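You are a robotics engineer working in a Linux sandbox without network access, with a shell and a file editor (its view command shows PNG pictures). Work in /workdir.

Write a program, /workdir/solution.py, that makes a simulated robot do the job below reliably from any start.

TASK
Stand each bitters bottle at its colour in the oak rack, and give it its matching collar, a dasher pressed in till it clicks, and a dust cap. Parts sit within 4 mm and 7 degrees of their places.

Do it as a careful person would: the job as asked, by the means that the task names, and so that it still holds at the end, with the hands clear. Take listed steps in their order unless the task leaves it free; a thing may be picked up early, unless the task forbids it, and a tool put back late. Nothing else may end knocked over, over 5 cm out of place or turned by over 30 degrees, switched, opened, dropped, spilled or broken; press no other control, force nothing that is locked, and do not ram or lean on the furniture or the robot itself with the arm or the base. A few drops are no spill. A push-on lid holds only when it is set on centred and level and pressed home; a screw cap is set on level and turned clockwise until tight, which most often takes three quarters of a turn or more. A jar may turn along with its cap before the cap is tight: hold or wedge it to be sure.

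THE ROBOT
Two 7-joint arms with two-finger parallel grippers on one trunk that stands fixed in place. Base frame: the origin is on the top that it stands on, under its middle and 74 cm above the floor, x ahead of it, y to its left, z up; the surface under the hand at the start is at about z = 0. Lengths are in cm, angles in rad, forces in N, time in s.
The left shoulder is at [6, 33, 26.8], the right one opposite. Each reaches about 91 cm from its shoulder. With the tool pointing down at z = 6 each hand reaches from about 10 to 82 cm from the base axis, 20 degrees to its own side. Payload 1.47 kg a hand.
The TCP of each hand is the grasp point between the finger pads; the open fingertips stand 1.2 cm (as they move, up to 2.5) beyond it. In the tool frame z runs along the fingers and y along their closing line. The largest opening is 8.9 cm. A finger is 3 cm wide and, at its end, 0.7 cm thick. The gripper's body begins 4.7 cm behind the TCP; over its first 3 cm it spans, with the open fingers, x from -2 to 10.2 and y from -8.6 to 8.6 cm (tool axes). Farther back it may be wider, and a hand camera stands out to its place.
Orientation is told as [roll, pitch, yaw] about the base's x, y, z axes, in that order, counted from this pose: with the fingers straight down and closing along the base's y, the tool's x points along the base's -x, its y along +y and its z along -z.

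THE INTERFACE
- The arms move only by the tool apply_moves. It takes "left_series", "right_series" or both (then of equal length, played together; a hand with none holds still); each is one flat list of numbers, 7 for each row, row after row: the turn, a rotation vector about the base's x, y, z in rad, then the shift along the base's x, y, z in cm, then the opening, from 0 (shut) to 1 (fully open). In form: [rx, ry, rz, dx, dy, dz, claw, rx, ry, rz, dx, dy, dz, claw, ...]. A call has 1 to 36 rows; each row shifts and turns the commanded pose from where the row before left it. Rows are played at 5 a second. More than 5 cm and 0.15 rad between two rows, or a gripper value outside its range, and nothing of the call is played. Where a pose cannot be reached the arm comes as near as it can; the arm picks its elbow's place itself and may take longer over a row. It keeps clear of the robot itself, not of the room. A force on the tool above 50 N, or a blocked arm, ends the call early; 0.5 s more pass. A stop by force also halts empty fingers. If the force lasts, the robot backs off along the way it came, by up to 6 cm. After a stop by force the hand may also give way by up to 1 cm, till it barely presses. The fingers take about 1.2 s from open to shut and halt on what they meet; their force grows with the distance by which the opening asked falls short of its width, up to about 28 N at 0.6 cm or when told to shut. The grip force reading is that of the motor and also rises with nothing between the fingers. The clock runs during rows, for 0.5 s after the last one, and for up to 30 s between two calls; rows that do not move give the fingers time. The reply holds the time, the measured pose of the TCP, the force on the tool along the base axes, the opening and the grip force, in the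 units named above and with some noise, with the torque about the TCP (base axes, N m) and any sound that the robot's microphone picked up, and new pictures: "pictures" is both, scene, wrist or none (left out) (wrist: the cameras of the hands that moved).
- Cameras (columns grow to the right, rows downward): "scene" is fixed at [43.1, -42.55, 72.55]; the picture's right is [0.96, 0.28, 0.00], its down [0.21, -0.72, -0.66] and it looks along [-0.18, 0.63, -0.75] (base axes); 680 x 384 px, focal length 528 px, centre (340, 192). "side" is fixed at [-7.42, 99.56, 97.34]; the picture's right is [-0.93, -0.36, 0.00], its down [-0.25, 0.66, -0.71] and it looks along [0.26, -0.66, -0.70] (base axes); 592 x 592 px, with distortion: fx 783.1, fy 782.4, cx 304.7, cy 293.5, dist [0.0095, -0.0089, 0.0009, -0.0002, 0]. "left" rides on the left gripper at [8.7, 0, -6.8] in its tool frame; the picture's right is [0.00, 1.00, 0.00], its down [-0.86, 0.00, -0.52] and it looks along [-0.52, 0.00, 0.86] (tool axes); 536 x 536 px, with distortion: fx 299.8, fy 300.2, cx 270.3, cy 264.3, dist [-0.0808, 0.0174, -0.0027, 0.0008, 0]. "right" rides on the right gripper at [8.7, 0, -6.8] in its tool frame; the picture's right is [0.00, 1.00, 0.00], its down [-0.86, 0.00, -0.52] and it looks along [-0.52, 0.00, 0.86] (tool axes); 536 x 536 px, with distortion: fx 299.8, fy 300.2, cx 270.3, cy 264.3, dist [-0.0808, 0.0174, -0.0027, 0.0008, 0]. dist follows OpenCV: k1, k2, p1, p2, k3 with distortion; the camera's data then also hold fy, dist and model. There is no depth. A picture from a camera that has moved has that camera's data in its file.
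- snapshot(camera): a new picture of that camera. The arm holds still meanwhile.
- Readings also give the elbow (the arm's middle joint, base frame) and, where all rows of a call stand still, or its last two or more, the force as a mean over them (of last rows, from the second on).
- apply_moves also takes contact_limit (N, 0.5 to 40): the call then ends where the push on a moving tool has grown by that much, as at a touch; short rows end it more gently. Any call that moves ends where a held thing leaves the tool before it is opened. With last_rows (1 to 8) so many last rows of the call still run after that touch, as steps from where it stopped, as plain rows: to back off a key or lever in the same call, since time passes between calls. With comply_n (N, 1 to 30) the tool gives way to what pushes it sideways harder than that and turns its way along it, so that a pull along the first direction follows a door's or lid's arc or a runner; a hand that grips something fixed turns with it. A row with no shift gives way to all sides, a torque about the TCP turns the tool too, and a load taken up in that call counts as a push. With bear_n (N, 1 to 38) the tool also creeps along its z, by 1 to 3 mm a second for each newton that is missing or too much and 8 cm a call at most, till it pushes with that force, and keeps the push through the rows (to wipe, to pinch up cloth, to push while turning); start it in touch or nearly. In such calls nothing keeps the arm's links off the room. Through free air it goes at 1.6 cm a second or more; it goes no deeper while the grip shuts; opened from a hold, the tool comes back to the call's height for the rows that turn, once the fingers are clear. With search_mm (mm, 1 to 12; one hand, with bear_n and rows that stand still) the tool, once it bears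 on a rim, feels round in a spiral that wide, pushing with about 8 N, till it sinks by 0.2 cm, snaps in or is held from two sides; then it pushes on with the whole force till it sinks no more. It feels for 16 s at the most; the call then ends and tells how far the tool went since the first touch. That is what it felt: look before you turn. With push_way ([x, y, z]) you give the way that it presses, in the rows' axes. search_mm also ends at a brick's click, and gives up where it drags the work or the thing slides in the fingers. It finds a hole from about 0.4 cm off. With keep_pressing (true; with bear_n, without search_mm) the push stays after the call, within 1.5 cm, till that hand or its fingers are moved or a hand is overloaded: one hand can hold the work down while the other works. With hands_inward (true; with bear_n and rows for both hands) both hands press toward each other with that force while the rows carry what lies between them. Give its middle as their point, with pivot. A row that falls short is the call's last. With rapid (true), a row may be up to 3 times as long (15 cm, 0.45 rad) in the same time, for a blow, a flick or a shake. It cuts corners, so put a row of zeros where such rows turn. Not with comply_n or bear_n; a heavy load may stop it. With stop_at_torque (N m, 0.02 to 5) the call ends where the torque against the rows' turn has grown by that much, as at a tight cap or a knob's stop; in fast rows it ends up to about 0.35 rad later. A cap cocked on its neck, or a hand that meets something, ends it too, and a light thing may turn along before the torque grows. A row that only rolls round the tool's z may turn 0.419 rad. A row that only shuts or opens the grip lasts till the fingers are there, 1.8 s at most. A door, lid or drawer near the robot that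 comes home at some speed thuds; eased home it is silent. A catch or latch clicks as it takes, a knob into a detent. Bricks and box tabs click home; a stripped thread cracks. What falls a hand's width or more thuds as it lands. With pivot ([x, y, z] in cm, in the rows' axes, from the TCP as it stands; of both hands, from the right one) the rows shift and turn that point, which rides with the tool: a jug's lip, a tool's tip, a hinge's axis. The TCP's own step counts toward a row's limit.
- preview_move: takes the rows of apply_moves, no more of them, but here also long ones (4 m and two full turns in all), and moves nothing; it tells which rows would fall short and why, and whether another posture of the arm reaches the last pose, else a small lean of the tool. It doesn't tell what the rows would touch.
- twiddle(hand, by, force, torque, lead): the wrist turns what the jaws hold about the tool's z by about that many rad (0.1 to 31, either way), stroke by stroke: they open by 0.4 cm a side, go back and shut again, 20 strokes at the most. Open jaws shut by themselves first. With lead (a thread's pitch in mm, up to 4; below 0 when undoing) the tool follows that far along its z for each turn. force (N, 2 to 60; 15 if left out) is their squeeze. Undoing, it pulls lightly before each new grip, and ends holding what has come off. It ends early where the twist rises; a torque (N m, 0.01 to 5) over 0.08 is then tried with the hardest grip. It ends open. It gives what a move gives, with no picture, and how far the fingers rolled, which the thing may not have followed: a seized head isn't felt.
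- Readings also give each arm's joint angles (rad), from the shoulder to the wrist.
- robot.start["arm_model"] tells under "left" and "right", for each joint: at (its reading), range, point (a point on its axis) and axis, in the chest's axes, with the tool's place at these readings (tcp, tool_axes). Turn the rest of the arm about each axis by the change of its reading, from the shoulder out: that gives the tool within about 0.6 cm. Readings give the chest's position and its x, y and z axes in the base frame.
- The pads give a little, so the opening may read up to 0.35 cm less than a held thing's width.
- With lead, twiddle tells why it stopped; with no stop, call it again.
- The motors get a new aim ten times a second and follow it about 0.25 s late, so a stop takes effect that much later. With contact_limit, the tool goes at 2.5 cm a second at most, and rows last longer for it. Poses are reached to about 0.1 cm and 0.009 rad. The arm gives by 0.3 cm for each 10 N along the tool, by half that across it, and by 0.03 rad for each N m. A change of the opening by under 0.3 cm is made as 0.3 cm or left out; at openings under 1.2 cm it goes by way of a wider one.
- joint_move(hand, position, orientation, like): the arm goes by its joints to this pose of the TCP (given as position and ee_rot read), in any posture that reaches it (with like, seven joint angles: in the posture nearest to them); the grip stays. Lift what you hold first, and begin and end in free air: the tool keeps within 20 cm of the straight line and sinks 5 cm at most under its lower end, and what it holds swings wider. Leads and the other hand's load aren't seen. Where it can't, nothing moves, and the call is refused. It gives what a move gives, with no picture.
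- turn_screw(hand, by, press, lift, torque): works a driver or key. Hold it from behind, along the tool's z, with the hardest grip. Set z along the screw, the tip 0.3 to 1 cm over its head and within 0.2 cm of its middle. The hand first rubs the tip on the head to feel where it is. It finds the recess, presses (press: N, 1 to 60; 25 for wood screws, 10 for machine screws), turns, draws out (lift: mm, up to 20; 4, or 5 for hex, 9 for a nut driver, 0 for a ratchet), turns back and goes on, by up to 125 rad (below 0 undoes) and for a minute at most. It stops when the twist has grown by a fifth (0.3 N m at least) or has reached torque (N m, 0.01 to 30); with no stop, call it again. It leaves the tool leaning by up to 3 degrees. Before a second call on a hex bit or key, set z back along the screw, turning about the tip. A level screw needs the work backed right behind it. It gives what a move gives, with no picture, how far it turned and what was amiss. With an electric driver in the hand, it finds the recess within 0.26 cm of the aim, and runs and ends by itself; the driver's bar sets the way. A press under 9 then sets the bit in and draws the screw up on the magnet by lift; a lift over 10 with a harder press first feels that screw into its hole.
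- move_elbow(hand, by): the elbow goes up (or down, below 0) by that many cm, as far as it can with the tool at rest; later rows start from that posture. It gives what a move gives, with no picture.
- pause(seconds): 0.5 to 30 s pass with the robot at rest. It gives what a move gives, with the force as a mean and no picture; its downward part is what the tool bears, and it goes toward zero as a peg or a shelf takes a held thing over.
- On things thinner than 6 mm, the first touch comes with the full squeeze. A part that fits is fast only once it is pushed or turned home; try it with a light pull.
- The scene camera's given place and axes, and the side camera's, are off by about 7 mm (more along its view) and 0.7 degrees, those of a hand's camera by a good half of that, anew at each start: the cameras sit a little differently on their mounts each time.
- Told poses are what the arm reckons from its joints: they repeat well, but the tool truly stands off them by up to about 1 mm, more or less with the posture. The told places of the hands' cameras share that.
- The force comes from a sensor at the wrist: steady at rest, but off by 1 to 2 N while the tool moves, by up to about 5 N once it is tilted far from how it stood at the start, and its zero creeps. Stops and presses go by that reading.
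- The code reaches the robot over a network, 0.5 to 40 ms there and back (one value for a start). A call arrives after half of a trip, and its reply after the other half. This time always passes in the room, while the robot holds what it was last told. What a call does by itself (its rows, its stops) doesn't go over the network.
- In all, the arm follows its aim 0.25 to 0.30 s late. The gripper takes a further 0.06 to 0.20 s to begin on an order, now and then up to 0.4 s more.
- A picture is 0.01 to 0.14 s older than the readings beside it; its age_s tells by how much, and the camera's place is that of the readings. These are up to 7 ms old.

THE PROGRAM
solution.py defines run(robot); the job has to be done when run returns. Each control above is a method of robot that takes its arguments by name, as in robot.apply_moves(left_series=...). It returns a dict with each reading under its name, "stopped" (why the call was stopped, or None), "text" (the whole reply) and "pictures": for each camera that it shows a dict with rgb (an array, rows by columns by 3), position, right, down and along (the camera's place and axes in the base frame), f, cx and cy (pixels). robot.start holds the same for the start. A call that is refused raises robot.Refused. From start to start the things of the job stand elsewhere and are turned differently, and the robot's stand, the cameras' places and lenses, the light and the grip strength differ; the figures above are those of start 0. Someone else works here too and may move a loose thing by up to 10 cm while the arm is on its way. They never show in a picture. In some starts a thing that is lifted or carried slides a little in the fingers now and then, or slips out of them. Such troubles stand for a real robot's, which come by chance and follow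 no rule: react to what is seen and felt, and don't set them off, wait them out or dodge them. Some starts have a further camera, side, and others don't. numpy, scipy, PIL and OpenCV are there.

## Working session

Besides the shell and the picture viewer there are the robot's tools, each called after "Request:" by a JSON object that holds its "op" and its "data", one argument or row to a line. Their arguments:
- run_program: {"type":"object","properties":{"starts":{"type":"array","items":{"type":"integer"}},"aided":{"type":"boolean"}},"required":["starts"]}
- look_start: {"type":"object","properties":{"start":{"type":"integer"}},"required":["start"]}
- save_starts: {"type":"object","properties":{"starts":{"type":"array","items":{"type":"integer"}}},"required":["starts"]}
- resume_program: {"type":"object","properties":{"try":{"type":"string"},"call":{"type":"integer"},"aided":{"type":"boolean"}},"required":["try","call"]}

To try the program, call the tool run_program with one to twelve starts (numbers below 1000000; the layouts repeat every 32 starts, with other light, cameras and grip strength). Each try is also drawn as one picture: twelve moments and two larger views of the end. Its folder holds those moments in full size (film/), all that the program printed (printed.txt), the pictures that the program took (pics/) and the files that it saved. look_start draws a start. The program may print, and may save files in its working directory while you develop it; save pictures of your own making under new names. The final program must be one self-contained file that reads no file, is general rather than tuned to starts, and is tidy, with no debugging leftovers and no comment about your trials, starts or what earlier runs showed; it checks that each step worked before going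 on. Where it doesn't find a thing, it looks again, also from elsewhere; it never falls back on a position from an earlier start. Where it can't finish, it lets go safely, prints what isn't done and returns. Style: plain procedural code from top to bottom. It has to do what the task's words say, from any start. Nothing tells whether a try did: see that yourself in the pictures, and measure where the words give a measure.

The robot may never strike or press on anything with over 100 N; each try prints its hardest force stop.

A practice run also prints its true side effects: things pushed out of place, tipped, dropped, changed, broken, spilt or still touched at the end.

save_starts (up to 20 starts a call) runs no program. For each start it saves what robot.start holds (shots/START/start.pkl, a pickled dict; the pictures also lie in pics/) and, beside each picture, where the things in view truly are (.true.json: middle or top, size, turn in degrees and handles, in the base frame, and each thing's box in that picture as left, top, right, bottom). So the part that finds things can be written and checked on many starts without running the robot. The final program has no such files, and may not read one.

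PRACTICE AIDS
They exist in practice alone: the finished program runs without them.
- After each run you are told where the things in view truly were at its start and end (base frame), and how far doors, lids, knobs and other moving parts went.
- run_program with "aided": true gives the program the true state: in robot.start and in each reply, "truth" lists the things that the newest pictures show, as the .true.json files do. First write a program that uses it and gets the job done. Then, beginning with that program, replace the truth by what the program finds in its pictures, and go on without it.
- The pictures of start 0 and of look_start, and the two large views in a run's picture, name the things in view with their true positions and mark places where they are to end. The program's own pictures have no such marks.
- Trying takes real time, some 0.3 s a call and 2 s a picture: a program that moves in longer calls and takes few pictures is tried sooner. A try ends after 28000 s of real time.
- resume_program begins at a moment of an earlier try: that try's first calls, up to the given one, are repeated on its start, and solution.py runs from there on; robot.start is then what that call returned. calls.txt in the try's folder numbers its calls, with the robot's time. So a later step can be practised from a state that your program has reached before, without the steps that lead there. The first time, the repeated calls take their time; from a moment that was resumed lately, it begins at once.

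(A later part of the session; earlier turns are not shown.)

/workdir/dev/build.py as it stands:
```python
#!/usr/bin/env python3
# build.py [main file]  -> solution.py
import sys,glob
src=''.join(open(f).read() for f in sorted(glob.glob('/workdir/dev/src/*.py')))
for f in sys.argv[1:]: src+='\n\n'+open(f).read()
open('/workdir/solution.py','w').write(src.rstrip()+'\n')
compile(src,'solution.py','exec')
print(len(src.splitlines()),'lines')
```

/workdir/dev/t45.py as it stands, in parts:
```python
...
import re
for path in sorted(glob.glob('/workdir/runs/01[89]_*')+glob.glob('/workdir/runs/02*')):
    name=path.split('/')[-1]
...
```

Request:
{"op": "run_program", "data": {
  "starts": [1000,1001,1002,1003,1004,1005,1006,1007,1008,1009,1010,1011]
}}

```text
start 1000: the program ran to its end; ended at 1859 s after 1000 calls; force stops 0; side effects: none; picture: runs/028_start1000/film.png
truly, at the start (base frame, cm): oak bitters rack middle [46.0, 34.6, 1.7], turned -88.0 degrees; red bitters bottle middle [29.3, 16.2, 5.2], turned 124.0 degrees; red collar middle [35.3, 36.7, 2.5], turned -88.0 degrees; black dust cap middle [14.7, 53.1, 1.1], turned 20.0 degrees; orange bitters bottle middle [39.2, 10.4, 5.2], turned -49.0 degrees; orange collar middle [40.3, 54.9, 1.5], turned -51.0 degrees; black dust cap middle [14.5, 46.3, 1.1], turned 55.0 degrees; yellow bitters bottle middle [20.2, 21.9, 5.2], turned -46.0 degrees; yellow collar middle [35.5, 30.7, 2.5], turned -88.0 degrees; black dust cap middle [20.3, 41.8, 0.8], turned 96.0 degrees; green bitters bottle middle [14.4, 11.4, 5.2], turned -180.0 degrees; green collar middle [35.1, 42.7, 2.5], turned -88.0 degrees; black dust cap middle [22.3, 38.5, 2.9], turned 84.0 degrees; purple bitters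 bottle middle [36.7, 18.1, 5.2], turned -80.0 degrees; purple collar middle [33.9, 48.1, 2.5], turned -100.0 degrees; black dust cap middle [19.8, 30.1, 1.1], turned 133.0 degrees
truly, at the end (base frame, cm): oak bitters rack middle [46.0, 34.6, 1.7], turned -88.0 degrees; red bitters bottle middle [46.5, 47.9, 6.4], turned -177.0 degrees; red collar middle [46.6, 47.9, 9.9], turned -73.0 degrees; black dust cap middle [47.5, 21.4, 13.7], turned -55.0 degrees; orange bitters bottle middle [46.7, 41.2, 6.4], turned -4.0 degrees; orange collar middle [46.8, 41.2, 9.9], turned 161.0 degrees; black dust cap middle [47.2, 28.0, 13.7], turned -50.0 degrees; yellow bitters bottle middle [46.9, 34.6, 6.4], turned -30.0 degrees; yellow collar middle [46.9, 34.7, 9.9], turned -88.0 degrees; black dust cap middle [46.7, 41.2, 13.7], turned -47.0 degrees; green bitters bottle middle [47.2, 28.0, 6.4], turned -121.0 degrees; green collar middle [47.2, 28.0, 9.9], turned -118.0 degrees; black dust cap middle [46.8, 34.6, 13.7], turned 69.0 degrees; purple bitters bottle middle [47.4, 21.4, 6.4], turned -65.0 degrees; purple collar middle [47.5, 21.4, 9.9], turned -139.0 degrees; black dust cap middle [46.6, 47.9, 13.7], turned 161.0 degrees
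All five bottles are complete.

start 1001: the program ran to its end; ended at 966 s after 546 calls; force stops 0; side effects: none; picture: runs/028_start1001/film.png
truly, at the start (base frame, cm): oak bitters rack middle [45.8, 11.7, 1.7], turned -88.0 degrees; red bitters bottle middle [32.2, -6.3, 5.2], turned -53.0 degrees; red collar middle [36.3, 14.8, 2.5], turned -163.0 degrees; black dust cap middle [19.7, 34.5, 1.1], turned -136.0 degrees; orange bitters bottle middle [42.0, -9.4, 5.2], turned -92.0 degrees; orange collar middle [34.5, 33.5, 2.5], turned -90.0 degrees; black dust cap middle [16.7, 30.9, 1.1], turned -156.0 degrees; yellow bitters bottle middle [24.2, -4.8, 5.2], turned -100.0 degrees; yellow collar middle [37.6, 5.8, 1.4], turned -130.0 degrees; black dust cap middle [19.6, 22.3, 1.1], turned -23.0 degrees; green bitters bottle middle [11.8, -3.1, 5.2], turned -93.0 degrees; green collar middle [37.7, 19.1, 1.5], turned -64.0 degrees; black dust cap middle [17.4, 13.0, 1.1], turned 108.0 degrees; purple bitters bottle middle [33.9, 1.2, 5.2], turned -91.0 degrees; purple collar middle [34.5, 27.5, 2.5], turned -90.0 degrees; black dust cap middle [14.6, 4.9, 1.1], turned 77.0 degrees
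truly, at the end (base frame, cm): oak bitters rack middle [45.8, 11.7, 1.7], turned -88.0 degrees; red bitters bottle middle [46.3, 24.9, 6.4], turned -7.0 degrees; red collar middle [46.4, 24.8, 9.9], turned -148.0 degrees; black dust cap middle [46.9, 5.1, 13.7], turned -166.0 degrees; orange bitters bottle middle [46.5, 18.3, 6.4], turned -62.0 degrees; orange collar middle [46.6, 18.4, 9.9], turned -105.0 degrees; black dust cap middle [46.5, 18.3, 13.7], turned -170.0 degrees; yellow bitters bottle middle [46.7, 11.7, 6.4], turned -70.0 degrees; yellow collar middle [46.8, 11.6, 9.9], turned 131.0 degrees; black dust cap middle [47.3, -1.5, 13.7], turned -53.0 degrees; green bitters bottle middle [46.9, 5.0, 6.4], turned -78.0 degrees; green collar middle [47.0, 5.0, 9.9], turned -21.0 degrees; black dust cap middle [46.8, 11.6, 13.7], turned 138.0 degrees; purple bitters bottle middle [47.2, -1.5, 6.4], turned -76.0 degrees; purple collar middle [47.2, -1.5, 9.9], turned -120.0 degrees; black dust cap middle [46.4, 24.9, 13.7], turned 136.0 degrees
All five bottles are complete.

start 1002: the program ran to its end; ended at 1009 s after 560 calls; force stops 0; side effects: none; picture: runs/028_start1002/film.png
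truly, at the start (base frame, cm): oak bitters rack middle [45.4, 25.4, 1.7], turned -86.0 degrees; red bitters bottle middle [26.9, 2.1, 5.2], turned -129.0 degrees; red collar middle [34.5, 25.5, 2.5], turned -90.0 degrees; black dust cap middle [18.9, 45.5, 1.1], turned 174.0 degrees; orange bitters bottle middle [37.4, 1.3, 5.2], turned -109.0 degrees; orange collar middle [38.3, 47.4, 1.5], turned 153.0 degrees; black dust cap middle [22.0, 35.1, 2.9], turned 3.0 degrees; yellow bitters bottle middle [23.5, 10.4, 5.2], turned -78.0 degrees; yellow collar middle [35.7, 18.8, 2.5], turned 2.0 degrees; black dust cap middle [16.5, 30.3, 1.1], turned -141.0 degrees; green bitters bottle middle [5.8, 10.3, 5.2], turned -49.0 degrees; green collar middle [33.7, 30.7, 2.5], turned 83.0 degrees; black dust cap middle [19.2, 25.0, 1.1], turned -125.0 degrees; purple bitters bottle middle [36.3, 9.4, 5.2], turned -90.0 degrees; purple collar middle [34.5, 37.5, 2.5], turned -90.0 degrees; black dust cap middle [21.4, 17.6, 2.9], turned 13.0 degrees
truly, at the end (base frame, cm): oak bitters rack middle [45.4, 25.4, 1.7], turned -86.0 degrees; red bitters bottle middle [45.3, 38.6, 6.4], turned -70.0 degrees; red collar middle [45.4, 38.6, 9.9], turned -60.0 degrees; black dust cap middle [47.2, 12.4, 13.7], turned 114.0 degrees; orange bitters bottle middle [45.8, 32.1, 6.4], turned -64.0 degrees; orange collar middle [45.9, 32.2, 9.9], turned 95.0 degrees; black dust cap middle [45.4, 38.7, 13.7], turned 3.0 degrees; yellow bitters bottle middle [46.4, 25.4, 6.4], turned -32.0 degrees; yellow collar middle [46.4, 25.5, 9.9], turned 17.0 degrees; black dust cap middle [46.4, 25.4, 13.7], turned -171.0 degrees; green bitters bottle middle [46.9, 18.9, 6.4], turned 26.0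 degrees; green collar middle [46.9, 18.9, 9.9], turned 68.0 degrees; black dust cap middle [46.8, 18.9, 13.7], turned -139.0 degrees; purple bitters bottle middle [47.3, 12.4, 6.4], turned -75.0 degrees; purple collar middle [47.3, 12.3, 9.9], turned -120.0 degrees; black dust cap middle [45.8, 32.1, 13.7], turned 58.0 degrees
All five bottles are complete.

start 1003: the program ran to its end; ended at 1002 s after 554 calls; force stops 0; side effects: none; picture: runs/028_start1003/film.png
truly, at the start (base frame, cm): oak bitters rack middle [45.4, 24.0, 1.7], turned -90.0 degrees; red bitters bottle middle [28.5, 11.7, 5.2], turned -101.0 degrees; red collar middle [34.5, 25.5, 2.5], turned -90.0 degrees; black dust cap middle [14.9, 44.7, 1.1], turned 26.0 degrees; orange bitters bottle middle [43.4, -1.1, 5.2], turned 82.0 degrees; orange collar middle [36.4, 48.2, 1.4], turned -17.0 degrees; black dust cap middle [17.6, 35.3, 1.1], turned 100.0 degrees; yellow bitters bottle middle [18.6, 11.9, 5.2], turned -117.0 degrees; yellow collar middle [38.2, 18.9, 1.4], turned 92.0 degrees; black dust cap middle [16.7, 31.6, 1.1], turned -17.0 degrees; green bitters bottle middle [13.6, 2.1, 5.2], turned 69.0 degrees; green collar middle [36.1, 30.3, 2.5], turned 108.0 degrees; black dust cap middle [13.5, 25.5, 1.1], turned 30.0 degrees; purple bitters bottle middle [36.3, 6.5, 5.2], turned -95.0 degrees; purple collar middle [34.5, 37.5, 2.5], turned -90.0 degrees; black dust cap middle [15.8, 21.0, 1.1], turned -145.0 degrees
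truly, at the end (base frame, cm): oak bitters rack middle [45.4, 23.9, 1.7], turned -90.0 degrees; red bitters bottle middle [46.4, 37.2, 6.4], turned -57.0 degrees; red collar middle [46.5, 37.2, 9.9], turned -75.0 degrees; black dust cap middle [46.5, 37.2, 13.7], turned 11.0 degrees; orange bitters bottle middle [46.4, 30.5, 6.4], turned 126.0 degrees; orange collar middle [46.4, 30.6, 9.9], turned 12.0 degrees; black dust cap middle [46.2, 10.6, 13.7], turned 70.0 degrees; yellow bitters bottle middle [46.4, 23.9, 6.4], turned -72.0 degrees; yellow collar middle [46.5, 24.0, 9.9], turned 20.0 degrees; black dust cap middle [46.3, 17.2, 13.7], turned -46.0 degrees; green bitters bottle middle [46.3, 17.3, 6.4], turned 129.0 degrees; green collar middle [46.4, 17.3, 9.9], turned 93.0 degrees; black dust cap middle [46.4, 23.9, 13.7], turned 45.0 degrees; purple bitters bottle middle [46.2, 10.7, 6.4], turned -80.0 degrees; purple collar middle [46.3, 10.7, 9.9], turned -136.0 degrees; black dust cap middle [46.4, 30.5, 13.7], turned -130.0 degrees
All five bottles are complete.

start 1004: the program ran to its end; ended at 1090 s after 605 calls; force stops 0; side effects: none; picture: runs/028_start1004/film.png
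truly, at the start (base frame, cm): oak bitters rack middle [44.2, 15.6, 1.7], turned 91.0 degrees; red bitters bottle middle [25.0, 2.0, 5.2], turned 14.0 degrees; red collar middle [33.5, 20.9, 2.5], turned -100.0 degrees; black dust cap middle [20.5, 44.2, 1.1], turned -113.0 degrees; orange bitters bottle middle [33.9, -5.4, 5.2], turned -143.0 degrees; orange collar middle [38.8, 39.5, 1.4], turned -90.0 degrees; black dust cap middle [17.4, 34.6, 1.1], turned -155.0 degrees; yellow bitters bottle middle [9.1, 4.3, 5.2], turned 142.0 degrees; yellow collar middle [34.5, 14.5, 2.5], turned -90.0 degrees; black dust cap middle [16.6, 28.8, 1.1], turned 89.0 degrees; green bitters bottle middle [12.6, -11.3, 5.2], turned -76.0 degrees; green collar middle [34.5, 26.5, 2.5], turned -90.0 degrees; black dust cap middle [25.1, 20.8, 2.9], turned -3.0 degrees; purple bitters bottle middle [35.2, 3.7, 5.2], turned -119.0 degrees; purple collar middle [34.5, 32.5, 2.5], turned -90.0 degrees; black dust cap middle [16.4, 9.4, 1.1], turned -109.0 degrees
truly, at the end (base frame, cm): oak bitters rack middle [44.2, 15.6, 1.7], turned 91.0 degrees; red bitters bottle middle [43.5, 2.4, 6.4], turned 28.0 degrees; red collar middle [43.6, 2.4, 9.9], turned -84.0 degrees; black dust cap middle [43.2, 28.8, 13.7], turned -158.0 degrees; orange bitters bottle middle [43.3, 8.9, 6.4], turned -113.0 degrees; orange collar middle [43.4, 8.9, 9.9], turned -79.0 degrees; black dust cap middle [43.3, 22.1, 13.7], turned 175.0 degrees; yellow bitters bottle middle [43.4, 15.6, 6.4], turned 170.0 degrees; yellow collar middle [43.4, 15.5, 9.9], turned -75.0 degrees; black dust cap middle [43.4, 8.9, 13.7], turned 75.0 degrees; green bitters bottle middle [43.2, 22.2, 6.4], turned -14.0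 degrees; green collar middle [43.3, 22.1, 9.9], turned -89.0 degrees; black dust cap middle [43.4, 15.5, 13.7], turned -3.0 degrees; purple bitters bottle middle [43.2, 28.8, 6.4], turned -74.0 degrees; purple collar middle [43.3, 28.8, 9.9], turned -91.0 degrees; black dust cap middle [43.6, 2.3, 13.7], turned -78.0 degrees
All five bottles are complete.

start 1005: the program ran to its end; ended at 968 s after 550 calls; force stops 0; side effects: none; picture: runs/028_start1005/film.png
truly, at the start (base frame, cm): oak bitters rack middle [43.9, 24.8, 1.7], turned 90.0 degrees; red bitters bottle middle [21.4, 8.2, 5.2], turned -100.0 degrees; red collar middle [34.5, 25.5, 2.5], turned -90.0 degrees; black dust cap middle [25.0, 41.6, 2.9], turned 68.0 degrees; orange bitters bottle middle [39.6, 0.0, 5.2], turned -107.0 degrees; orange collar middle [36.7, 48.8, 0.7], turned -95.0 degrees; black dust cap middle [21.8, 35.4, 2.9], turned -93.0 degrees; yellow bitters bottle middle [8.5, 10.6, 5.2], turned -155.0 degrees; yellow collar middle [34.5, 19.5, 2.5], turned -90.0 degrees; black dust cap middle [16.3, 29.4, 1.1], turned -166.0 degrees; green bitters bottle middle [15.6, -0.5, 5.2], turned 30.0 degrees; green collar middle [34.5, 31.5, 2.5], turned -90.0 degrees; black dust cap middle [25.4, 23.9, 2.9], turned 18.0 degrees; purple bitters bottle middle [35.8, 6.6, 5.2], turned -96.0 degrees; purple collar middle [34.5, 37.5, 2.5], turned -90.0 degrees; black dust cap middle [26.6, 17.5, 2.9], turned -18.0 degrees
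truly, at the end (base frame, cm): oak bitters rack middle [43.9, 24.8, 1.7], turned 90.0 degrees; red bitters bottle middle [43.2, 11.6, 6.4], turned -71.0 degrees; red collar middle [43.3, 11.6, 9.9], turned -90.0 degrees; black dust cap middle [43.1, 31.5, 13.7], turned 38.0 degrees; orange bitters bottle middle [43.0, 18.2, 6.4], turned -79.0 degrees; orange collar middle [43.1, 18.2, 9.9], turned -140.0 degrees; black dust cap middle [43.3, 11.6, 13.7], turned -138.0 degrees; yellow bitters bottle middle [43.1, 24.8, 6.4], turned -80.0 degrees; yellow collar middle [43.2, 24.8, 9.9], turned -75.0 degrees; black dust cap middle [43.1, 18.1, 13.7], turned -166.0 degrees; green bitters bottle middle [43.1, 31.4, 6.4], turned 106.0 degrees; green collar middle [43.1, 31.4, 9.9], turned -89.0 degrees; black dust cap middle [43.2, 24.8, 13.7], turned 33.0 degrees; purple bitters bottle middle [43.1, 38.0, 6.4], turned -51.0 degrees; purple collar middle [43.2, 38.0, 9.9], turned -90.0 degrees; black dust cap middle [43.1, 38.0, 13.7], turned 28.0 degrees
All five bottles are complete.

start 1006: the program ran to its end; ended at 958 s after 552 calls; force stops 0; side effects: none; picture: runs/028_start1006/film.png
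truly, at the start (base frame, cm): oak bitters rack middle [45.8, 13.8, 1.7], turned -91.0 degrees; red bitters bottle middle [23.0, -0.2, 5.2], turned -107.0 degrees; red collar middle [39.6, 15.9, 0.7], turned -168.0 degrees; black dust cap middle [21.0, 37.7, 0.8], turned 9.0 degrees; orange bitters bottle middle [31.5, -7.9, 5.2], turned -93.0 degrees; orange collar middle [37.6, 38.8, 0.7], turned 169.0 degrees; black dust cap middle [17.3, 30.0, 1.1], turned 27.0 degrees; yellow bitters bottle middle [12.9, 1.6, 5.2], turned -120.0 degrees; yellow collar middle [34.5, 9.5, 2.5], turned -90.0 degrees; black dust cap middle [18.2, 22.9, 1.1], turned 20.0 degrees; green bitters bottle middle [15.5, -9.4, 5.2], turned 125.0 degrees; green collar middle [34.5, 21.5, 2.5], turned -90.0 degrees; black dust cap middle [19.1, 19.1, 1.1], turned -176.0 degrees; purple bitters bottle middle [29.8, -0.7, 5.2], turned -89.0 degrees; purple collar middle [34.5, 27.5, 2.5], turned -90.0 degrees; black dust cap middle [23.5, 9.5, 2.9], turned -90.0 degrees
truly, at the end (base frame, cm): oak bitters rack middle [45.8, 13.8, 1.7], turned -91.0 degrees; red bitters bottle middle [46.9, 26.9, 6.4], turned -46.0 degrees; red collar middle [46.9, 26.9, 9.9], turned -108.0 degrees; black dust cap middle [46.9, 27.0, 13.7], turned -104.0 degrees; orange bitters bottle middle [46.8, 20.4, 6.4], turned -48.0 degrees; orange collar middle [46.9, 20.3, 9.9], turned 138.0 degrees; black dust cap middle [46.8, 13.7, 13.7], turned 14.0 degrees; yellow bitters bottle middle [46.7, 13.7, 6.4], turned -76.0 degrees; yellow collar middle [46.7, 13.7, 9.9], turned -75.0 degrees; black dust cap middle [46.9, 20.3, 13.7], turned -10.0 degrees; green bitters bottle middle [46.6, 7.1, 6.4], turned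 170.0 degrees; green collar middle [46.7, 7.0, 9.9], turned -106.0 degrees; black dust cap middle [46.6, 0.5, 13.7], turned 167.0 degrees; purple bitters bottle middle [46.5, 0.5, 6.4], turned -73.0 degrees; purple collar middle [46.6, 0.4, 9.9], turned -120.0 degrees; black dust cap middle [46.7, 7.1, 13.7], turned -60.0 degrees
All five bottles are complete.

start 1007: the program ran to its end; ended at 1037 s after 575 calls; force stops 0; side effects: none; picture: runs/028_start1007/film.png
truly, at the start (base frame, cm): oak bitters rack middle [46.4, 15.8, 1.7], turned -89.0 degrees; red bitters bottle middle [24.2, -2.0, 5.2], turned -46.0 degrees; red collar middle [36.1, 22.5, 2.5], turned -89.0 degrees; black dust cap middle [20.1, 41.2, 0.8], turned 95.0 degrees; orange bitters bottle middle [35.8, -2.3, 5.2], turned -89.0 degrees; orange collar middle [34.9, 44.6, 1.5], turned 160.0 degrees; black dust cap middle [23.4, 38.3, 2.9], turned 164.0 degrees; yellow bitters bottle middle [24.5, 6.6, 5.2], turned -120.0 degrees; yellow collar middle [36.4, 14.8, 2.5], turned 44.0 degrees; black dust cap middle [19.3, 30.8, 1.1], turned -12.0 degrees; green bitters bottle middle [17.0, 4.4, 5.2], turned -153.0 degrees; green collar middle [35.9, 28.5, 2.5], turned -89.0 degrees; black dust cap middle [15.0, 22.7, 1.1], turned 145.0 degrees; purple bitters bottle middle [32.1, 6.4, 5.2], turned -107.0 degrees; purple collar middle [35.8, 34.5, 2.5], turned -89.0 degrees; black dust cap middle [14.3, 17.2, 1.1], turned 58.0 degrees
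truly, at the end (base frame, cm): oak bitters rack middle [46.4, 15.8, 1.7], turned -89.0 degrees; red bitters bottle middle [47.2, 29.1, 6.4], turned 14.0 degrees; red collar middle [47.2, 29.0, 9.9], turned -74.0 degrees; black dust cap middle [47.2, 29.1, 13.7], turned -5.0 degrees; orange bitters bottle middle [47.2, 22.4, 6.4], turned -44.0 degrees; orange collar middle [47.3, 22.4, 9.9], turned 47.0 degrees; black dust cap middle [47.3, 22.3, 13.7], turned 134.0 degrees; yellow bitters bottle middle [47.3, 15.8, 6.4], turned -91.0 degrees; yellow collar middle [47.4, 15.8, 9.9], turned 59.0 degrees; black dust cap middle [47.5, 2.5, 13.7], turned -71.0 degrees; green bitters bottle middle [47.4, 9.2, 6.4], turned -108.0 degrees; green collar middle [47.4, 9.2, 9.9], turned -104.0 degrees; black dust cap middle [47.4, 9.1, 13.7], turned 160.0 degrees; purple bitters bottle middle [47.5, 2.6, 6.4], turned -92.0 degrees; purple collar middle [47.5, 2.5, 9.9], turned -134.0 degrees; black dust cap middle [47.4, 15.8, 13.7], turned 89.0 degrees
All five bottles are complete.

start 1008: the program ran to its end; ended at 1290 s after 732 calls; force stops 0; side effects: none; picture: runs/028_start1008/film.png
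truly, at the start (base frame, cm): oak bitters rack middle [45.1, 14.9, 1.7], turned -86.0 degrees; red bitters bottle middle [29.3, -3.5, 5.2], turned -108.0 degrees; red collar middle [29.3, 16.3, 2.5], turned -100.0 degrees; black dust cap middle [18.8, 40.4, 1.1], turned 69.0 degrees; orange bitters bottle middle [45.5, -7.9, 5.2], turned -66.0 degrees; orange collar middle [37.4, 38.0, 0.7], turned 101.0 degrees; black dust cap middle [15.3, 27.5, 0.8], turned -93.0 degrees; yellow bitters bottle middle [16.5, -2.3, 5.2], turned 41.0 degrees; yellow collar middle [28.3, 10.3, 2.5], turned -100.0 degrees; black dust cap middle [16.2, 25.2, 0.8], turned -94.0 degrees; green bitters bottle middle [32.1, -10.4, 5.2], turned -118.0 degrees; green collar middle [30.3, 22.2, 2.5], turned -100.0 degrees; black dust cap middle [17.4, 19.4, 2.9], turned 54.0 degrees; purple bitters bottle middle [35.8, 1.2, 5.2], turned -86.0 degrees; purple collar middle [30.8, 27.1, 2.5], turned -102.0 degrees; black dust cap middle [23.8, 3.6, 1.1], turned 145.0 degrees
truly, at the end (base frame, cm): oak bitters rack middle [45.1, 14.9, 1.7], turned -86.0 degrees; red bitters bottle middle [45.2, 28.2, 6.4], turned -63.0 degrees; red collar middle [45.3, 28.3, 9.9], turned -67.0 degrees; black dust cap middle [46.2, 15.0, 13.7], turned 69.0 degrees; orange bitters bottle middle [45.7, 21.5, 6.4], turned -36.0 degrees; orange collar middle [45.7, 21.6, 9.9], turned 63.0 degrees; black dust cap middle [45.6, 21.6, 13.7], turned 44.0 degrees; yellow bitters bottle middle [46.1, 15.0, 6.4], turned 86.0 degrees; yellow collar middle [46.1, 15.0, 9.9], turned -84.0 degrees; black dust cap middle [45.2, 28.2, 13.7], turned 24.0 degrees; green bitters bottle middle [46.5, 8.5, 6.4], turned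 -88.0 degrees; green collar middle [46.5, 8.5, 9.9], turned -103.0 degrees; black dust cap middle [46.9, 1.9, 13.7], turned 69.0 degrees; purple bitters bottle middle [46.9, 1.8, 6.4], turned -71.0 degrees; purple collar middle [46.9, 1.8, 9.9], turned -131.0 degrees; black dust cap middle [46.5, 8.5, 13.7], turned 176.0 degrees
All five bottles are complete.

start 1009: the program ran to its end; ended at 1214 s after 663 calls; force stops 0; side effects: none; picture: runs/028_start1009/film.png
truly, at the start (base frame, cm): oak bitters rack middle [45.6, 21.7, 1.7], turned -94.0 degrees; red bitters bottle middle [24.2, 9.5, 5.2], turned -96.0 degrees; red collar middle [36.0, 25.1, 2.5], turned -88.0 degrees; black dust cap middle [14.9, 44.0, 1.1], turned -90.0 degrees; orange bitters bottle middle [32.6, 3.3, 5.2], turned -88.0 degrees; orange collar middle [36.3, 42.2, 2.5], turned -25.0 degrees; black dust cap middle [17.3, 34.7, 1.1], turned 90.0 degrees; yellow bitters bottle middle [9.2, 18.9, 5.2], turned 115.0 degrees; yellow collar middle [36.2, 19.2, 2.5], turned -88.0 degrees; black dust cap middle [17.3, 29.7, 1.1], turned 154.0 degrees; green bitters bottle middle [13.7, 8.7, 5.2], turned 55.0 degrees; green collar middle [35.7, 31.1, 2.5], turned -88.0 degrees; black dust cap middle [16.6, 24.3, 1.1], turned 18.0 degrees; purple bitters bottle middle [30.6, 10.7, 5.2], turned -68.0 degrees; purple collar middle [35.4, 37.1, 2.5], turned -88.0 degrees; black dust cap middle [19.3, 18.1, 1.1], turned -15.0 degrees
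truly, at the end (base frame, cm): oak bitters rack middle [45.6, 21.7, 1.7], turned -94.0 degrees; red bitters bottle middle [47.5, 34.9, 6.4], turned -36.0 degrees; red collar middle [47.5, 34.9, 9.9], turned -61.0 degrees; black dust cap middle [46.1, 15.0, 13.7], turned -164.0 degrees; orange bitters bottle middle [47.0, 28.2, 6.4], turned -42.0 degrees; orange collar middle [47.0, 28.2, 9.9], turned -55.0 degrees; black dust cap middle [46.4, 21.6, 13.7], turned 45.0 degrees; yellow bitters bottle middle [46.5, 21.6, 6.4], turned 160.0 degrees; yellow collar middle [46.6, 21.5, 9.9], turned -72.0 degrees; black dust cap middle [47.5, 34.8, 13.7], turned -146.0 degrees; green bitters bottle middle [46.0, 15.0, 6.4], turned 135.0 degrees; green collar middle [46.1, 15.0, 9.9], turned -102.0 degrees; black dust cap middle [47.0, 28.2, 13.7], turned 18.0 degrees; purple bitters bottle middle [45.6, 8.5, 6.4], turned -53.0 degrees; purple collar middle [45.6, 8.5, 9.9], turned -133.0 degrees; black dust cap middle [45.6, 8.5, 13.7], turned 0.0 degrees
All five bottles are complete.

start 1010: the program ran to its end; ended at 1372 s after 739 calls; force stops 0; side effects: none; picture: runs/028_start1010/film.png
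truly, at the start (base frame, cm): oak bitters rack middle [46.7, 20.1, 1.7], turned -90.0 degrees; red bitters bottle middle [29.4, 3.2, 5.2], turned -127.0 degrees; red collar middle [34.5, 25.5, 2.5], turned -90.0 degrees; black dust cap middle [14.8, 42.7, 1.1], turned -104.0 degrees; orange bitters bottle middle [36.3, 3.4, 5.2], turned 105.0 degrees; orange collar middle [32.4, 45.9, 2.5], turned -10.0 degrees; black dust cap middle [19.1, 34.4, 1.1], turned -7.0 degrees; yellow bitters bottle middle [12.9, 9.4, 5.2], turned -178.0 degrees; yellow collar middle [34.5, 19.5, 2.5], turned -90.0 degrees; black dust cap middle [22.8, 29.5, 2.9], turned 47.0 degrees; green bitters bottle middle [22.3, 3.2, 5.2], turned -62.0 degrees; green collar middle [34.5, 31.5, 2.5], turned -90.0 degrees; black dust cap middle [17.0, 23.7, 1.1], turned -104.0 degrees; purple bitters bottle middle [32.7, 11.1, 5.2], turned -68.0 degrees; purple collar middle [36.3, 36.8, 2.5], turned -115.0 degrees; black dust cap middle [16.8, 16.0, 1.1], turned -161.0 degrees
truly, at the end (base frame, cm): oak bitters rack middle [46.7, 20.1, 1.7], turned -90.0 degrees; red bitters bottle middle [47.7, 33.3, 6.4], turned -67.0 degrees; red collar middle [47.7, 33.3, 9.9], turned -76.0 degrees; black dust cap middle [47.7, 33.3, 13.7], turned 0.0 degrees; orange bitters bottle middle [47.6, 26.7, 6.4], turned 136.0 degrees; orange collar middle [47.7, 26.7, 9.9], turned -39.0 degrees; black dust cap middle [47.7, 6.9, 13.7], turned -40.0 degrees; yellow bitters bottle middle [47.7, 20.0, 6.4], turned -118.0 degrees; yellow collar middle [47.7, 20.0, 9.9], turned -89.0 degrees; black dust cap middle [47.7, 13.5, 13.7], turned 31.0 degrees; green bitters bottle middle [47.6, 13.5, 6.4], turned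 -32.0 degrees; green collar middle [47.7, 13.5, 9.9], turned -105.0 degrees; black dust cap middle [47.7, 20.0, 13.7], turned -88.0 degrees; purple bitters bottle middle [47.7, 6.9, 6.4], turned -53.0 degrees; purple collar middle [47.6, 7.0, 9.9], turned -153.0 degrees; black dust cap middle [47.6, 26.6, 13.7], turned -117.0 degrees
All five bottles are complete.

start 1011: the program ran to its end; ended at 1267 s after 689 calls; force stops 0; side effects: none; picture: runs/028_start1011/film.png
truly, at the start (base frame, cm): oak bitters rack middle [45.0, 23.1, 1.7], turned -89.0 degrees; red bitters bottle middle [28.9, 8.5, 5.2], turned -106.0 degrees; red collar middle [34.5, 25.5, 2.5], turned -90.0 degrees; black dust cap middle [14.9, 45.4, 1.1], turned 20.0 degrees; orange bitters bottle middle [45.0, 1.4, 5.2], turned 141.0 degrees; orange collar middle [33.6, 43.6, 2.5], turned 154.0 degrees; black dust cap middle [22.5, 40.3, 2.9], turned 11.0 degrees; yellow bitters bottle middle [16.1, 10.1, 5.2], turned -39.0 degrees; yellow collar middle [34.4, 17.5, 2.5], turned 50.0 degrees; black dust cap middle [18.8, 28.7, 1.1], turned 162.0 degrees; green bitters bottle middle [33.8, 1.8, 5.2], turned 67.0 degrees; green collar middle [38.2, 32.1, 0.7], turned -62.0 degrees; black dust cap middle [19.3, 22.5, 1.1], turned 71.0 degrees; purple bitters bottle middle [36.7, 9.6, 5.2], turned -99.0 degrees; purple collar middle [34.5, 37.5, 2.5], turned -90.0 degrees; black dust cap middle [19.9, 17.6, 1.1], turned 110.0 degrees
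truly, at the end (base frame, cm): oak bitters rack middle [45.1, 23.1, 1.7], turned -89.0 degrees; red bitters bottle middle [45.9, 36.3, 6.4], turned -61.0 degrees; red collar middle [45.9, 36.2, 9.9], turned -75.0 degrees; black dust cap middle [45.9, 29.6, 13.7], turned -71.0 degrees; orange bitters bottle middle [45.9, 29.6, 6.4], turned -119.0 degrees; orange collar middle [46.0, 29.6, 9.9], turned 115.0 degrees; black dust cap middle [46.1, 23.1, 13.7], turned -33.0 degrees; yellow bitters bottle middle [46.1, 23.1, 6.4], turned 21.0 degrees; yellow collar middle [46.1, 23.0, 9.9], turned 64.0 degrees; black dust cap middle [46.3, 9.8, 13.7], turned 121.0 degrees; green bitters bottle middle [46.1, 16.5, 6.4], turned 97.0 degrees; green collar middle [46.1, 16.5, 9.9], turned -76.0 degrees; black dust cap middle [46.1, 16.4, 13.7], turned 87.0 degrees; purple bitters bottle middle [46.2, 9.8, 6.4], turned -85.0 degrees; purple collar middle [46.3, 9.8, 9.9], turned -136.0 degrees; black dust cap middle [45.9, 36.2, 13.7], turned 124.0 degrees
All five bottles are complete.
```

```bash
cd /workdir/runs; md5sum ../solution.py; ls 028_start1000 028_start1000/film; ls 028_start1000/pics | wc -l; sed -n '1,6p;300,304p' 028_start1000/calls.txt | cut -c1-220; for d in 028_*; do echo $d $(grep -c "" $d/calls.txt) left:$(grep -c "left the tool" $d/calls.txt) thud:$(grep -ci "thud" $d/calls.txt) snap:$(grep -ci "snap" $d/calls.txt); done
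```

```text
2cf58833e22b3c5bdc7f40c2dd66e42c  ../solution.py
028_start1000:
calls.txt
film
film.png
pics
printed.txt
solution.py

028_start1000/film:
00_0s.png
01_71s.png
02_133s.png
03_190s.png
04_309s.png
05_430s.png
06_661s.png
07_906s.png
08_1115s.png
09_1312s.png
10_1616s.png
11_1859s.png
362
1 0.1 s preview_move
2 4.2 s apply_moves
3 4.2 s preview_move
4 7.6 s apply_moves
5 8.4 s apply_moves
6 8.4 s preview_move
300 581.7 s apply_moves
301 582.4 s apply_moves
302 583.2 s apply_moves
303 583.9 s apply_moves
304 584.7 s apply_moves
028_start1000 1000 left:0 thud:0 snap:0
028_start1001 546 left:0 thud:0 snap:0
028_start1002 560 left:0 thud:0 snap:0
028_start1003 554 left:0 thud:0 snap:0
028_start1004 605 left:0 thud:0 snap:0
028_start1005 550 left:0 thud:0 snap:0
028_start1006 552 left:0 thud:0 snap:0
028_start1007 575 left:0 thud:0 snap:0
028_start1008 732 left:0 thud:0 snap:0
028_start1009 663 left:0 thud:0 snap:0
028_start1010 739 left:0 thud:0 snap:0
028_start1011 689 left:0 thud:0 snap:0
```

```bash
cd /workdir/runs; cat > ../dev/ends.py <<'EOF'
import sys,glob,cv2,numpy as np
ims=[]
for d in sorted(glob.glob('/workdir/runs/'+sys.argv[1])):
    im=cv2.imread(sorted(glob.glob(d+'/film/*.png'))[-1]); h,w=im.shape[:2]
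    im=cv2.resize(im[:int(h*.92),int(w*.18):int(w*.85)],(440,340),interpolation=cv2.INTER_AREA)
    cv2.putText(im,d.split('start')[-1],(4,18),0,0.6,(0,255,255),2); ims.append(im)
while len(ims)%4: ims.append(0*ims[0])
cv2.imwrite('/workdir/dev/ends.png',np.vstack([np.hstack(ims[i:i+4]) for i in range(0,len(ims),4)]))
EOF
python3 ../dev/ends.py '028_*'; ls 028_start1000/pics | head -6
```

```text
000_left.json
000_left.png
000_right.json
000_right.png
000_scene.json
000_scene.png
```

View /workdir/dev/ends.png

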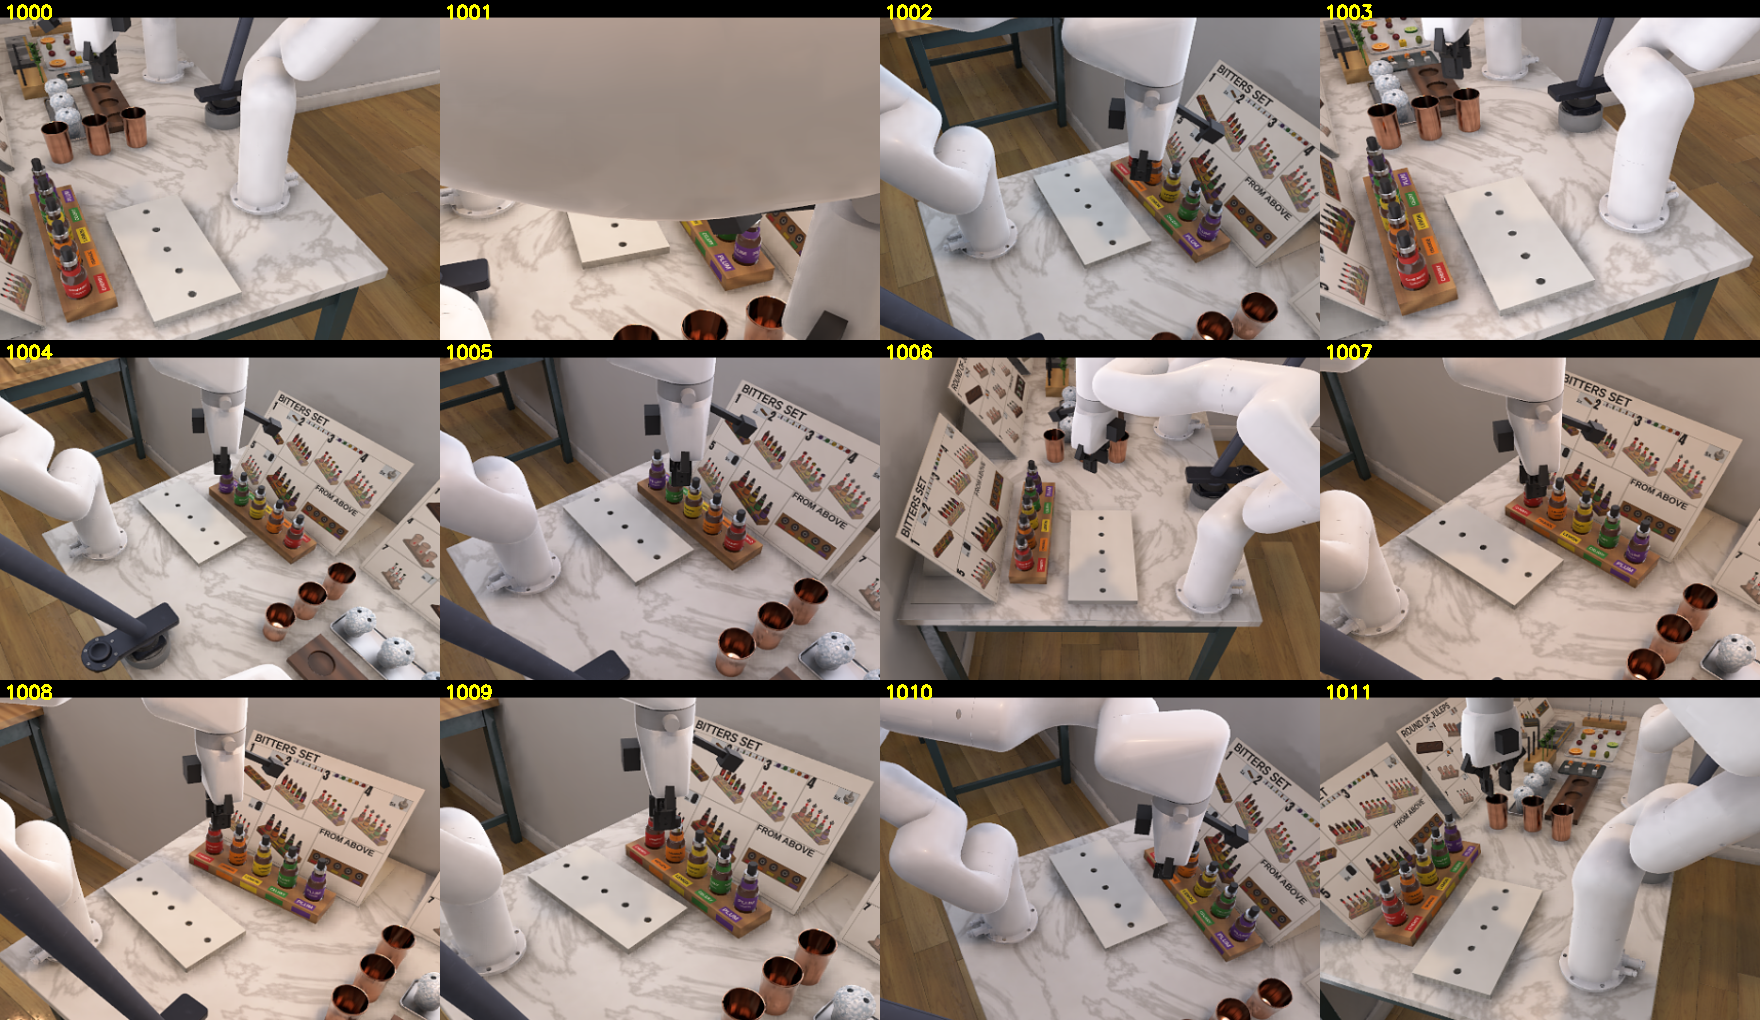

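View /workdir/runs/028_start1000/film.png

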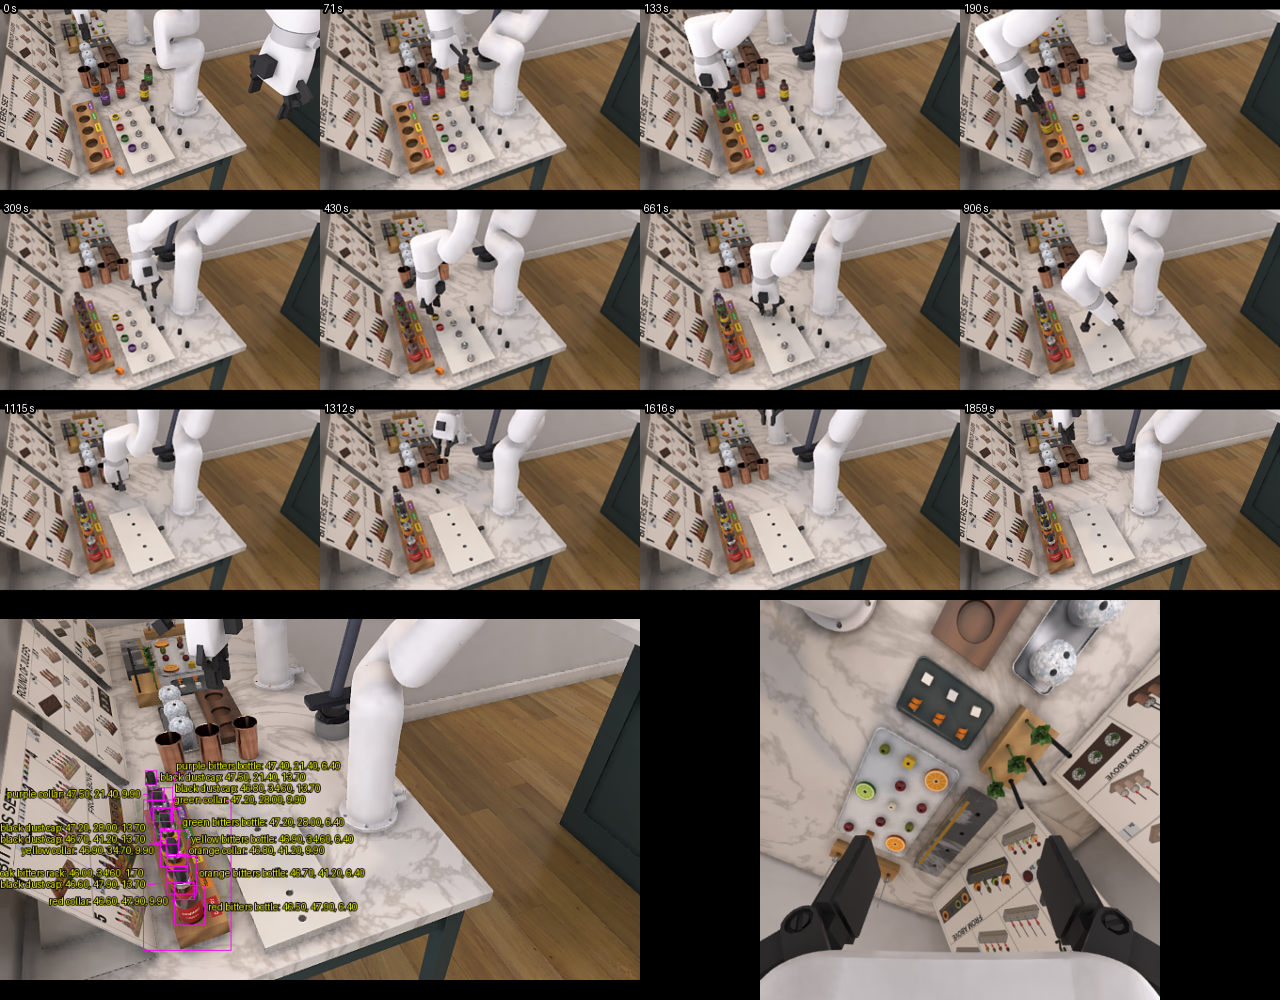

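```bash
cd /workdir/dev; cp ../solution.py final_v9.py; cp -r src src_v9; python3 build.py x_dev.py
```

```text
1653 lines
```

Request:
{"op": "run_program", "data": {
  "starts": [1000],
  "aided": true
}}

```text
start 1000: the program ran to its end; ended at 1623 s after 869 calls; force stops 0; side effects: none; picture: runs/029_start1000/film.png
truly, at the start (base frame, cm): oak bitters rack middle [46.0, 34.6, 1.7], turned -88.0 degrees; red bitters bottle middle [29.3, 16.2, 5.2], turned 124.0 degrees; red collar middle [35.3, 36.7, 2.5], turned -88.0 degrees; black dust cap middle [14.7, 53.1, 1.1], turned 20.0 degrees; orange bitters bottle middle [39.2, 10.4, 5.2], turned -49.0 degrees; orange collar middle [40.3, 54.9, 1.5], turned -51.0 degrees; black dust cap middle [14.5, 46.3, 1.1], turned 55.0 degrees; yellow bitters bottle middle [20.2, 21.9, 5.2], turned -46.0 degrees; yellow collar middle [35.5, 30.7, 2.5], turned -88.0 degrees; black dust cap middle [20.3, 41.8, 0.8], turned 96.0 degrees; green bitters bottle middle [14.4, 11.4, 5.2], turned -180.0 degrees; green collar middle [35.1, 42.7, 2.5], turned -88.0 degrees; black dust cap middle [22.3, 38.5, 2.9], turned 84.0 degrees; purple bitters bottle middle [36.7, 18.1, 5.2], turned -80.0 degrees; purple collar middle [33.9, 48.1, 2.5], turned -100.0 degrees; black dust cap middle [19.8, 30.1, 1.1], turned 133.0 degrees
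truly, at the end (base frame, cm): oak bitters rack middle [46.0, 34.6, 1.7], turned -88.0 degrees; red bitters bottle middle [46.4, 47.9, 6.4], turned -174.0 degrees; red collar middle [46.4, 47.8, 9.9], turned -74.0 degrees; black dust cap middle [47.4, 21.5, 13.7], turned -56.0 degrees; orange bitters bottle middle [46.6, 41.3, 6.4], turned -4.0 degrees; orange collar middle [46.7, 41.3, 9.9], turned 160.0 degrees; black dust cap middle [47.2, 28.1, 13.7], turned 25.0 degrees; yellow bitters bottle middle [46.9, 34.7, 6.4], turned -32.0 degrees; yellow collar middle [46.9, 34.7, 9.9], turned -88.0 degrees; black dust cap middle [46.6, 41.3, 13.7], turned -46.0 degrees; green bitters bottle middle [47.2, 28.1, 6.4], turned -120.0 degrees; green collar middle [47.3, 28.1, 9.9], turned -118.0 degrees; black dust cap middle [47.0, 34.7, 13.7], turned 69.0 degrees; purple bitters bottle middle [47.4, 21.5, 6.4], turned -65.0 degrees; purple collar middle [47.5, 21.5, 9.9], turned -145.0 degrees; black dust cap middle [46.4, 47.9, 13.7], turned 27.0 degrees
All five bottles are complete.
```

```bash
cd /workdir/dev; cp final_v9.py ../solution.py; grep -v "push force\|  jm\|heard: snap\|\] carry.*True\|\] seat \|\] sits \|\] grip \|\] probe \|\] last \|\] press" ../runs/029_start1000/trace.txt | awk -F'[][|]' '$2>880' | sed 's#/black##g; s#wanted {[^}]*}##; s#kind=cap colour=##; s#views[0-9-]* [0-9]*s##' | cut -c1-150 | head -90
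```

```text
[882|509] pick  False cap@[20.39,41.73,0.78]a[0.99,0.11,-0.02]s0.63 w3.09
[882|509] loosen  [20.39,41.73,0.78]
[902|521] look_for   odd: cap@[19.8,30.09,1.1]a[-0.0,-0.0,-1.0]s0.74 cap@[20.46,41.75,0.78]a[1.0,0.08,-0.02]s0.62
[902|521] try orange attempt=2 part=cap@[19.8,30.09,1.1]a[-0.0,-0.0,-1.0]s0.74
[902|521] examine  True cap@[19.8,30.09,1.1]a[-0.0,-0.0,-1.0]s0.74
[902|521] plan hold=None
[922|531] pick  True cap@[19.79,30.09,1.09]a[-0.0,0.0,-1.0]s0.74 w1.67
[935|536] put_down  [29.95,13.48,1.96]
[935|536] loosen  [29.95,13.48,1.96]
[958|548] look_for   odd: cap@[20.4,41.83,0.77]a[1.0,0.01,0.02]s0.54 cap@[29.71,13.3,0.84]a[0.04,-1.0,-0.04]s0.72
[958|548] try orange attempt=3 part=cap@[29.71,13.3,0.84]a[0.04,-1.0,-0.04]s0.72
[980|557] examine  True cap@[29.72,13.3,0.81]a[0.05,-1.0,-0.03]s0.78
[980|557] way votes=2.21
[980|557] plan hold=None
[999|567] pick  True cap@[29.73,13.3,0.81]a[0.06,-1.0,-0.03]s0.78 w1.63
[1008|572] put_down  [30.01,13.64,0.81]
[1008|572] loosen  [30.01,13.64,0.81]
[1033|584] look_for   odd: cap@[20.39,41.89,0.74]a[1.0,-0.0,0.05]s0.53 cap@[29.98,12.54,0.8]a[-0.01,-1.0,-0.05]s0.69
[1033|584] try orange attempt=4 part=cap@[29.98,12.54,0.8]a[-0.01,-1.0,-0.05]s0.69
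[1061|595] examine  True cap@[30.01,12.54,0.75]a[0.0,-1.0,-0.05]s0.79
[1061|595] way votes=2.00
[1061|595] plan hold=None
[1077|604] pick  True cap@[30.01,12.52,0.75]a[0.0,-1.0,-0.05]s0.79 w1.63
[1087|609] put_down  [29.99,13.73,0.79]
[1087|609] loosen  [29.99,13.73,0.79]
[1112|621] look_for   odd: cap@[20.35,41.87,0.73]a[1.0,-0.0,0.05]s0.55 cap@[30.14,12.66,0.82]a[-0.0,-1.0,-0.07]s0.68
[1112|621] try orange attempt=5 part=cap@[20.35,41.87,0.73]a[1.0,-0.0,0.05]s0.55
[1138|631] examine  True cap@[20.43,41.7,0.76]a[1.0,0.06,0.02]s0.62
[1145|634] way votes=0.00
[1145|634] plan hold=False
[1166|645] pick  True cap@[20.4,41.73,0.77]a[1.0,0.09,0.02]s0.62 w1.63
[1190|652] put_down  [18.9,12.56,0.79]
[1190|652] loosen  [18.9,12.56,0.79]
[1212|664] look_for   odd: cap@[30.14,12.66,0.83]a[0.02,-1.0,-0.06]s0.72 cap@[19.87,12.54,0.8]a[-1.0,-0.0,0.03]s0.63
[1212|664] try orange attempt=6 part=cap@[19.87,12.54,0.8]a[-1.0,-0.0,0.03]s0.63
[1239|674] examine  True cap@[19.9,12.56,0.79]a[-1.0,-0.01,0.01]s0.80
[1244|677] way votes=2.67
[1244|679] plan hold=cost3.71 z[0.25,0.0,-0.97] x[-0.97,-0.01,-0.25] grip[-1.35,0.0,2.65][0.97,0.0,-0.26] w1.7/3.1
[1263|688] pick  True cap@[19.9,12.56,0.79]a[-1.0,-0.01,0.01]s0.80 w1.63
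[1284|699] try red attempt=0 part=cap@[30.14,12.66,0.83]a[0.02,-1.0,-0.06]s0.72
[1314|712] examine  True cap@[30.18,12.67,0.82]a[0.0,-1.0,-0.05]s0.79
[1320|715] way votes=2.27
[1320|715] plan hold=None
[1339|726] pick  True cap@[30.18,12.67,0.81]a[0.0,-1.0,-0.05]s0.79 w1.67
[1348|731] put_down  [30.11,13.62,0.8]
[1348|731] loosen  [30.11,13.62,0.8]
[1374|743] look_for   odd: cap@[29.89,12.51,0.83]a[-0.01,-1.0,-0.06]s0.69
[1374|743] try red attempt=1 part=cap@[29.89,12.51,0.83]a[-0.01,-1.0,-0.06]s0.69
[1401|754] examine  True cap@[29.9,12.52,0.8]a[0.0,-1.0,-0.04]s0.78
[1407|757] way votes=2.00
[1407|757] plan hold=None
[1425|768] pick  True cap@[29.9,12.52,0.8]a[0.0,-1.0,-0.03]s0.78 w1.63
[1435|773] put_down  [29.33,13.25,0.81]
[1435|773] loosen  [29.33,13.25,0.81]
[1457|785] look_for   odd: cap@[30.1,12.47,0.81]a[0.71,-0.71,-0.01]s0.67
[1457|785] try red attempt=2 part=cap@[30.1,12.47,0.81]a[0.71,-0.71,-0.01]s0.67
[1480|795] examine  True cap@[30.11,12.47,0.78]a[0.71,-0.71,-0.0]s0.77
[1480|795] way votes=1.22
[1480|795] plan hold=None
[1499|806] pick  True cap@[30.11,12.47,0.78]a[0.71,-0.71,0.01]s0.77 w1.63
[1510|811] put_down  [28.9,12.65,0.75]
[1510|811] loosen  [28.9,12.65,0.75]
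[1532|823] look_for   odd: cap@[30.0,12.63,0.81]a[1.0,0.0,-0.01]s0.67
[1532|823] try red attempt=3 part=cap@[30.0,12.63,0.81]a[1.0,0.0,-0.01]s0.67
[1556|833] examine  True cap@[30.01,12.65,0.79]a[1.0,0.01,0.0]s0.81
[1562|836] way votes=1.44
[1562|838] plan hold=cost2.42 z[-0.26,-0.0,-0.97] x[0.97,0.01,-0.26] grip[-1.35,0.0,2.65][0.97,-0.0,-0.26] w1.7/3.1
[1578|847] pick  True cap@[30.0,12.64,0.79]a[1.0,0.01,0.01]s0.81 w1.63
[1620|867] inspect   odd: 
[1624|869] end 1266 {'red': 4, 'orange': 4, 'yellow': 4, 'green': 4, 'purple': 4}
```

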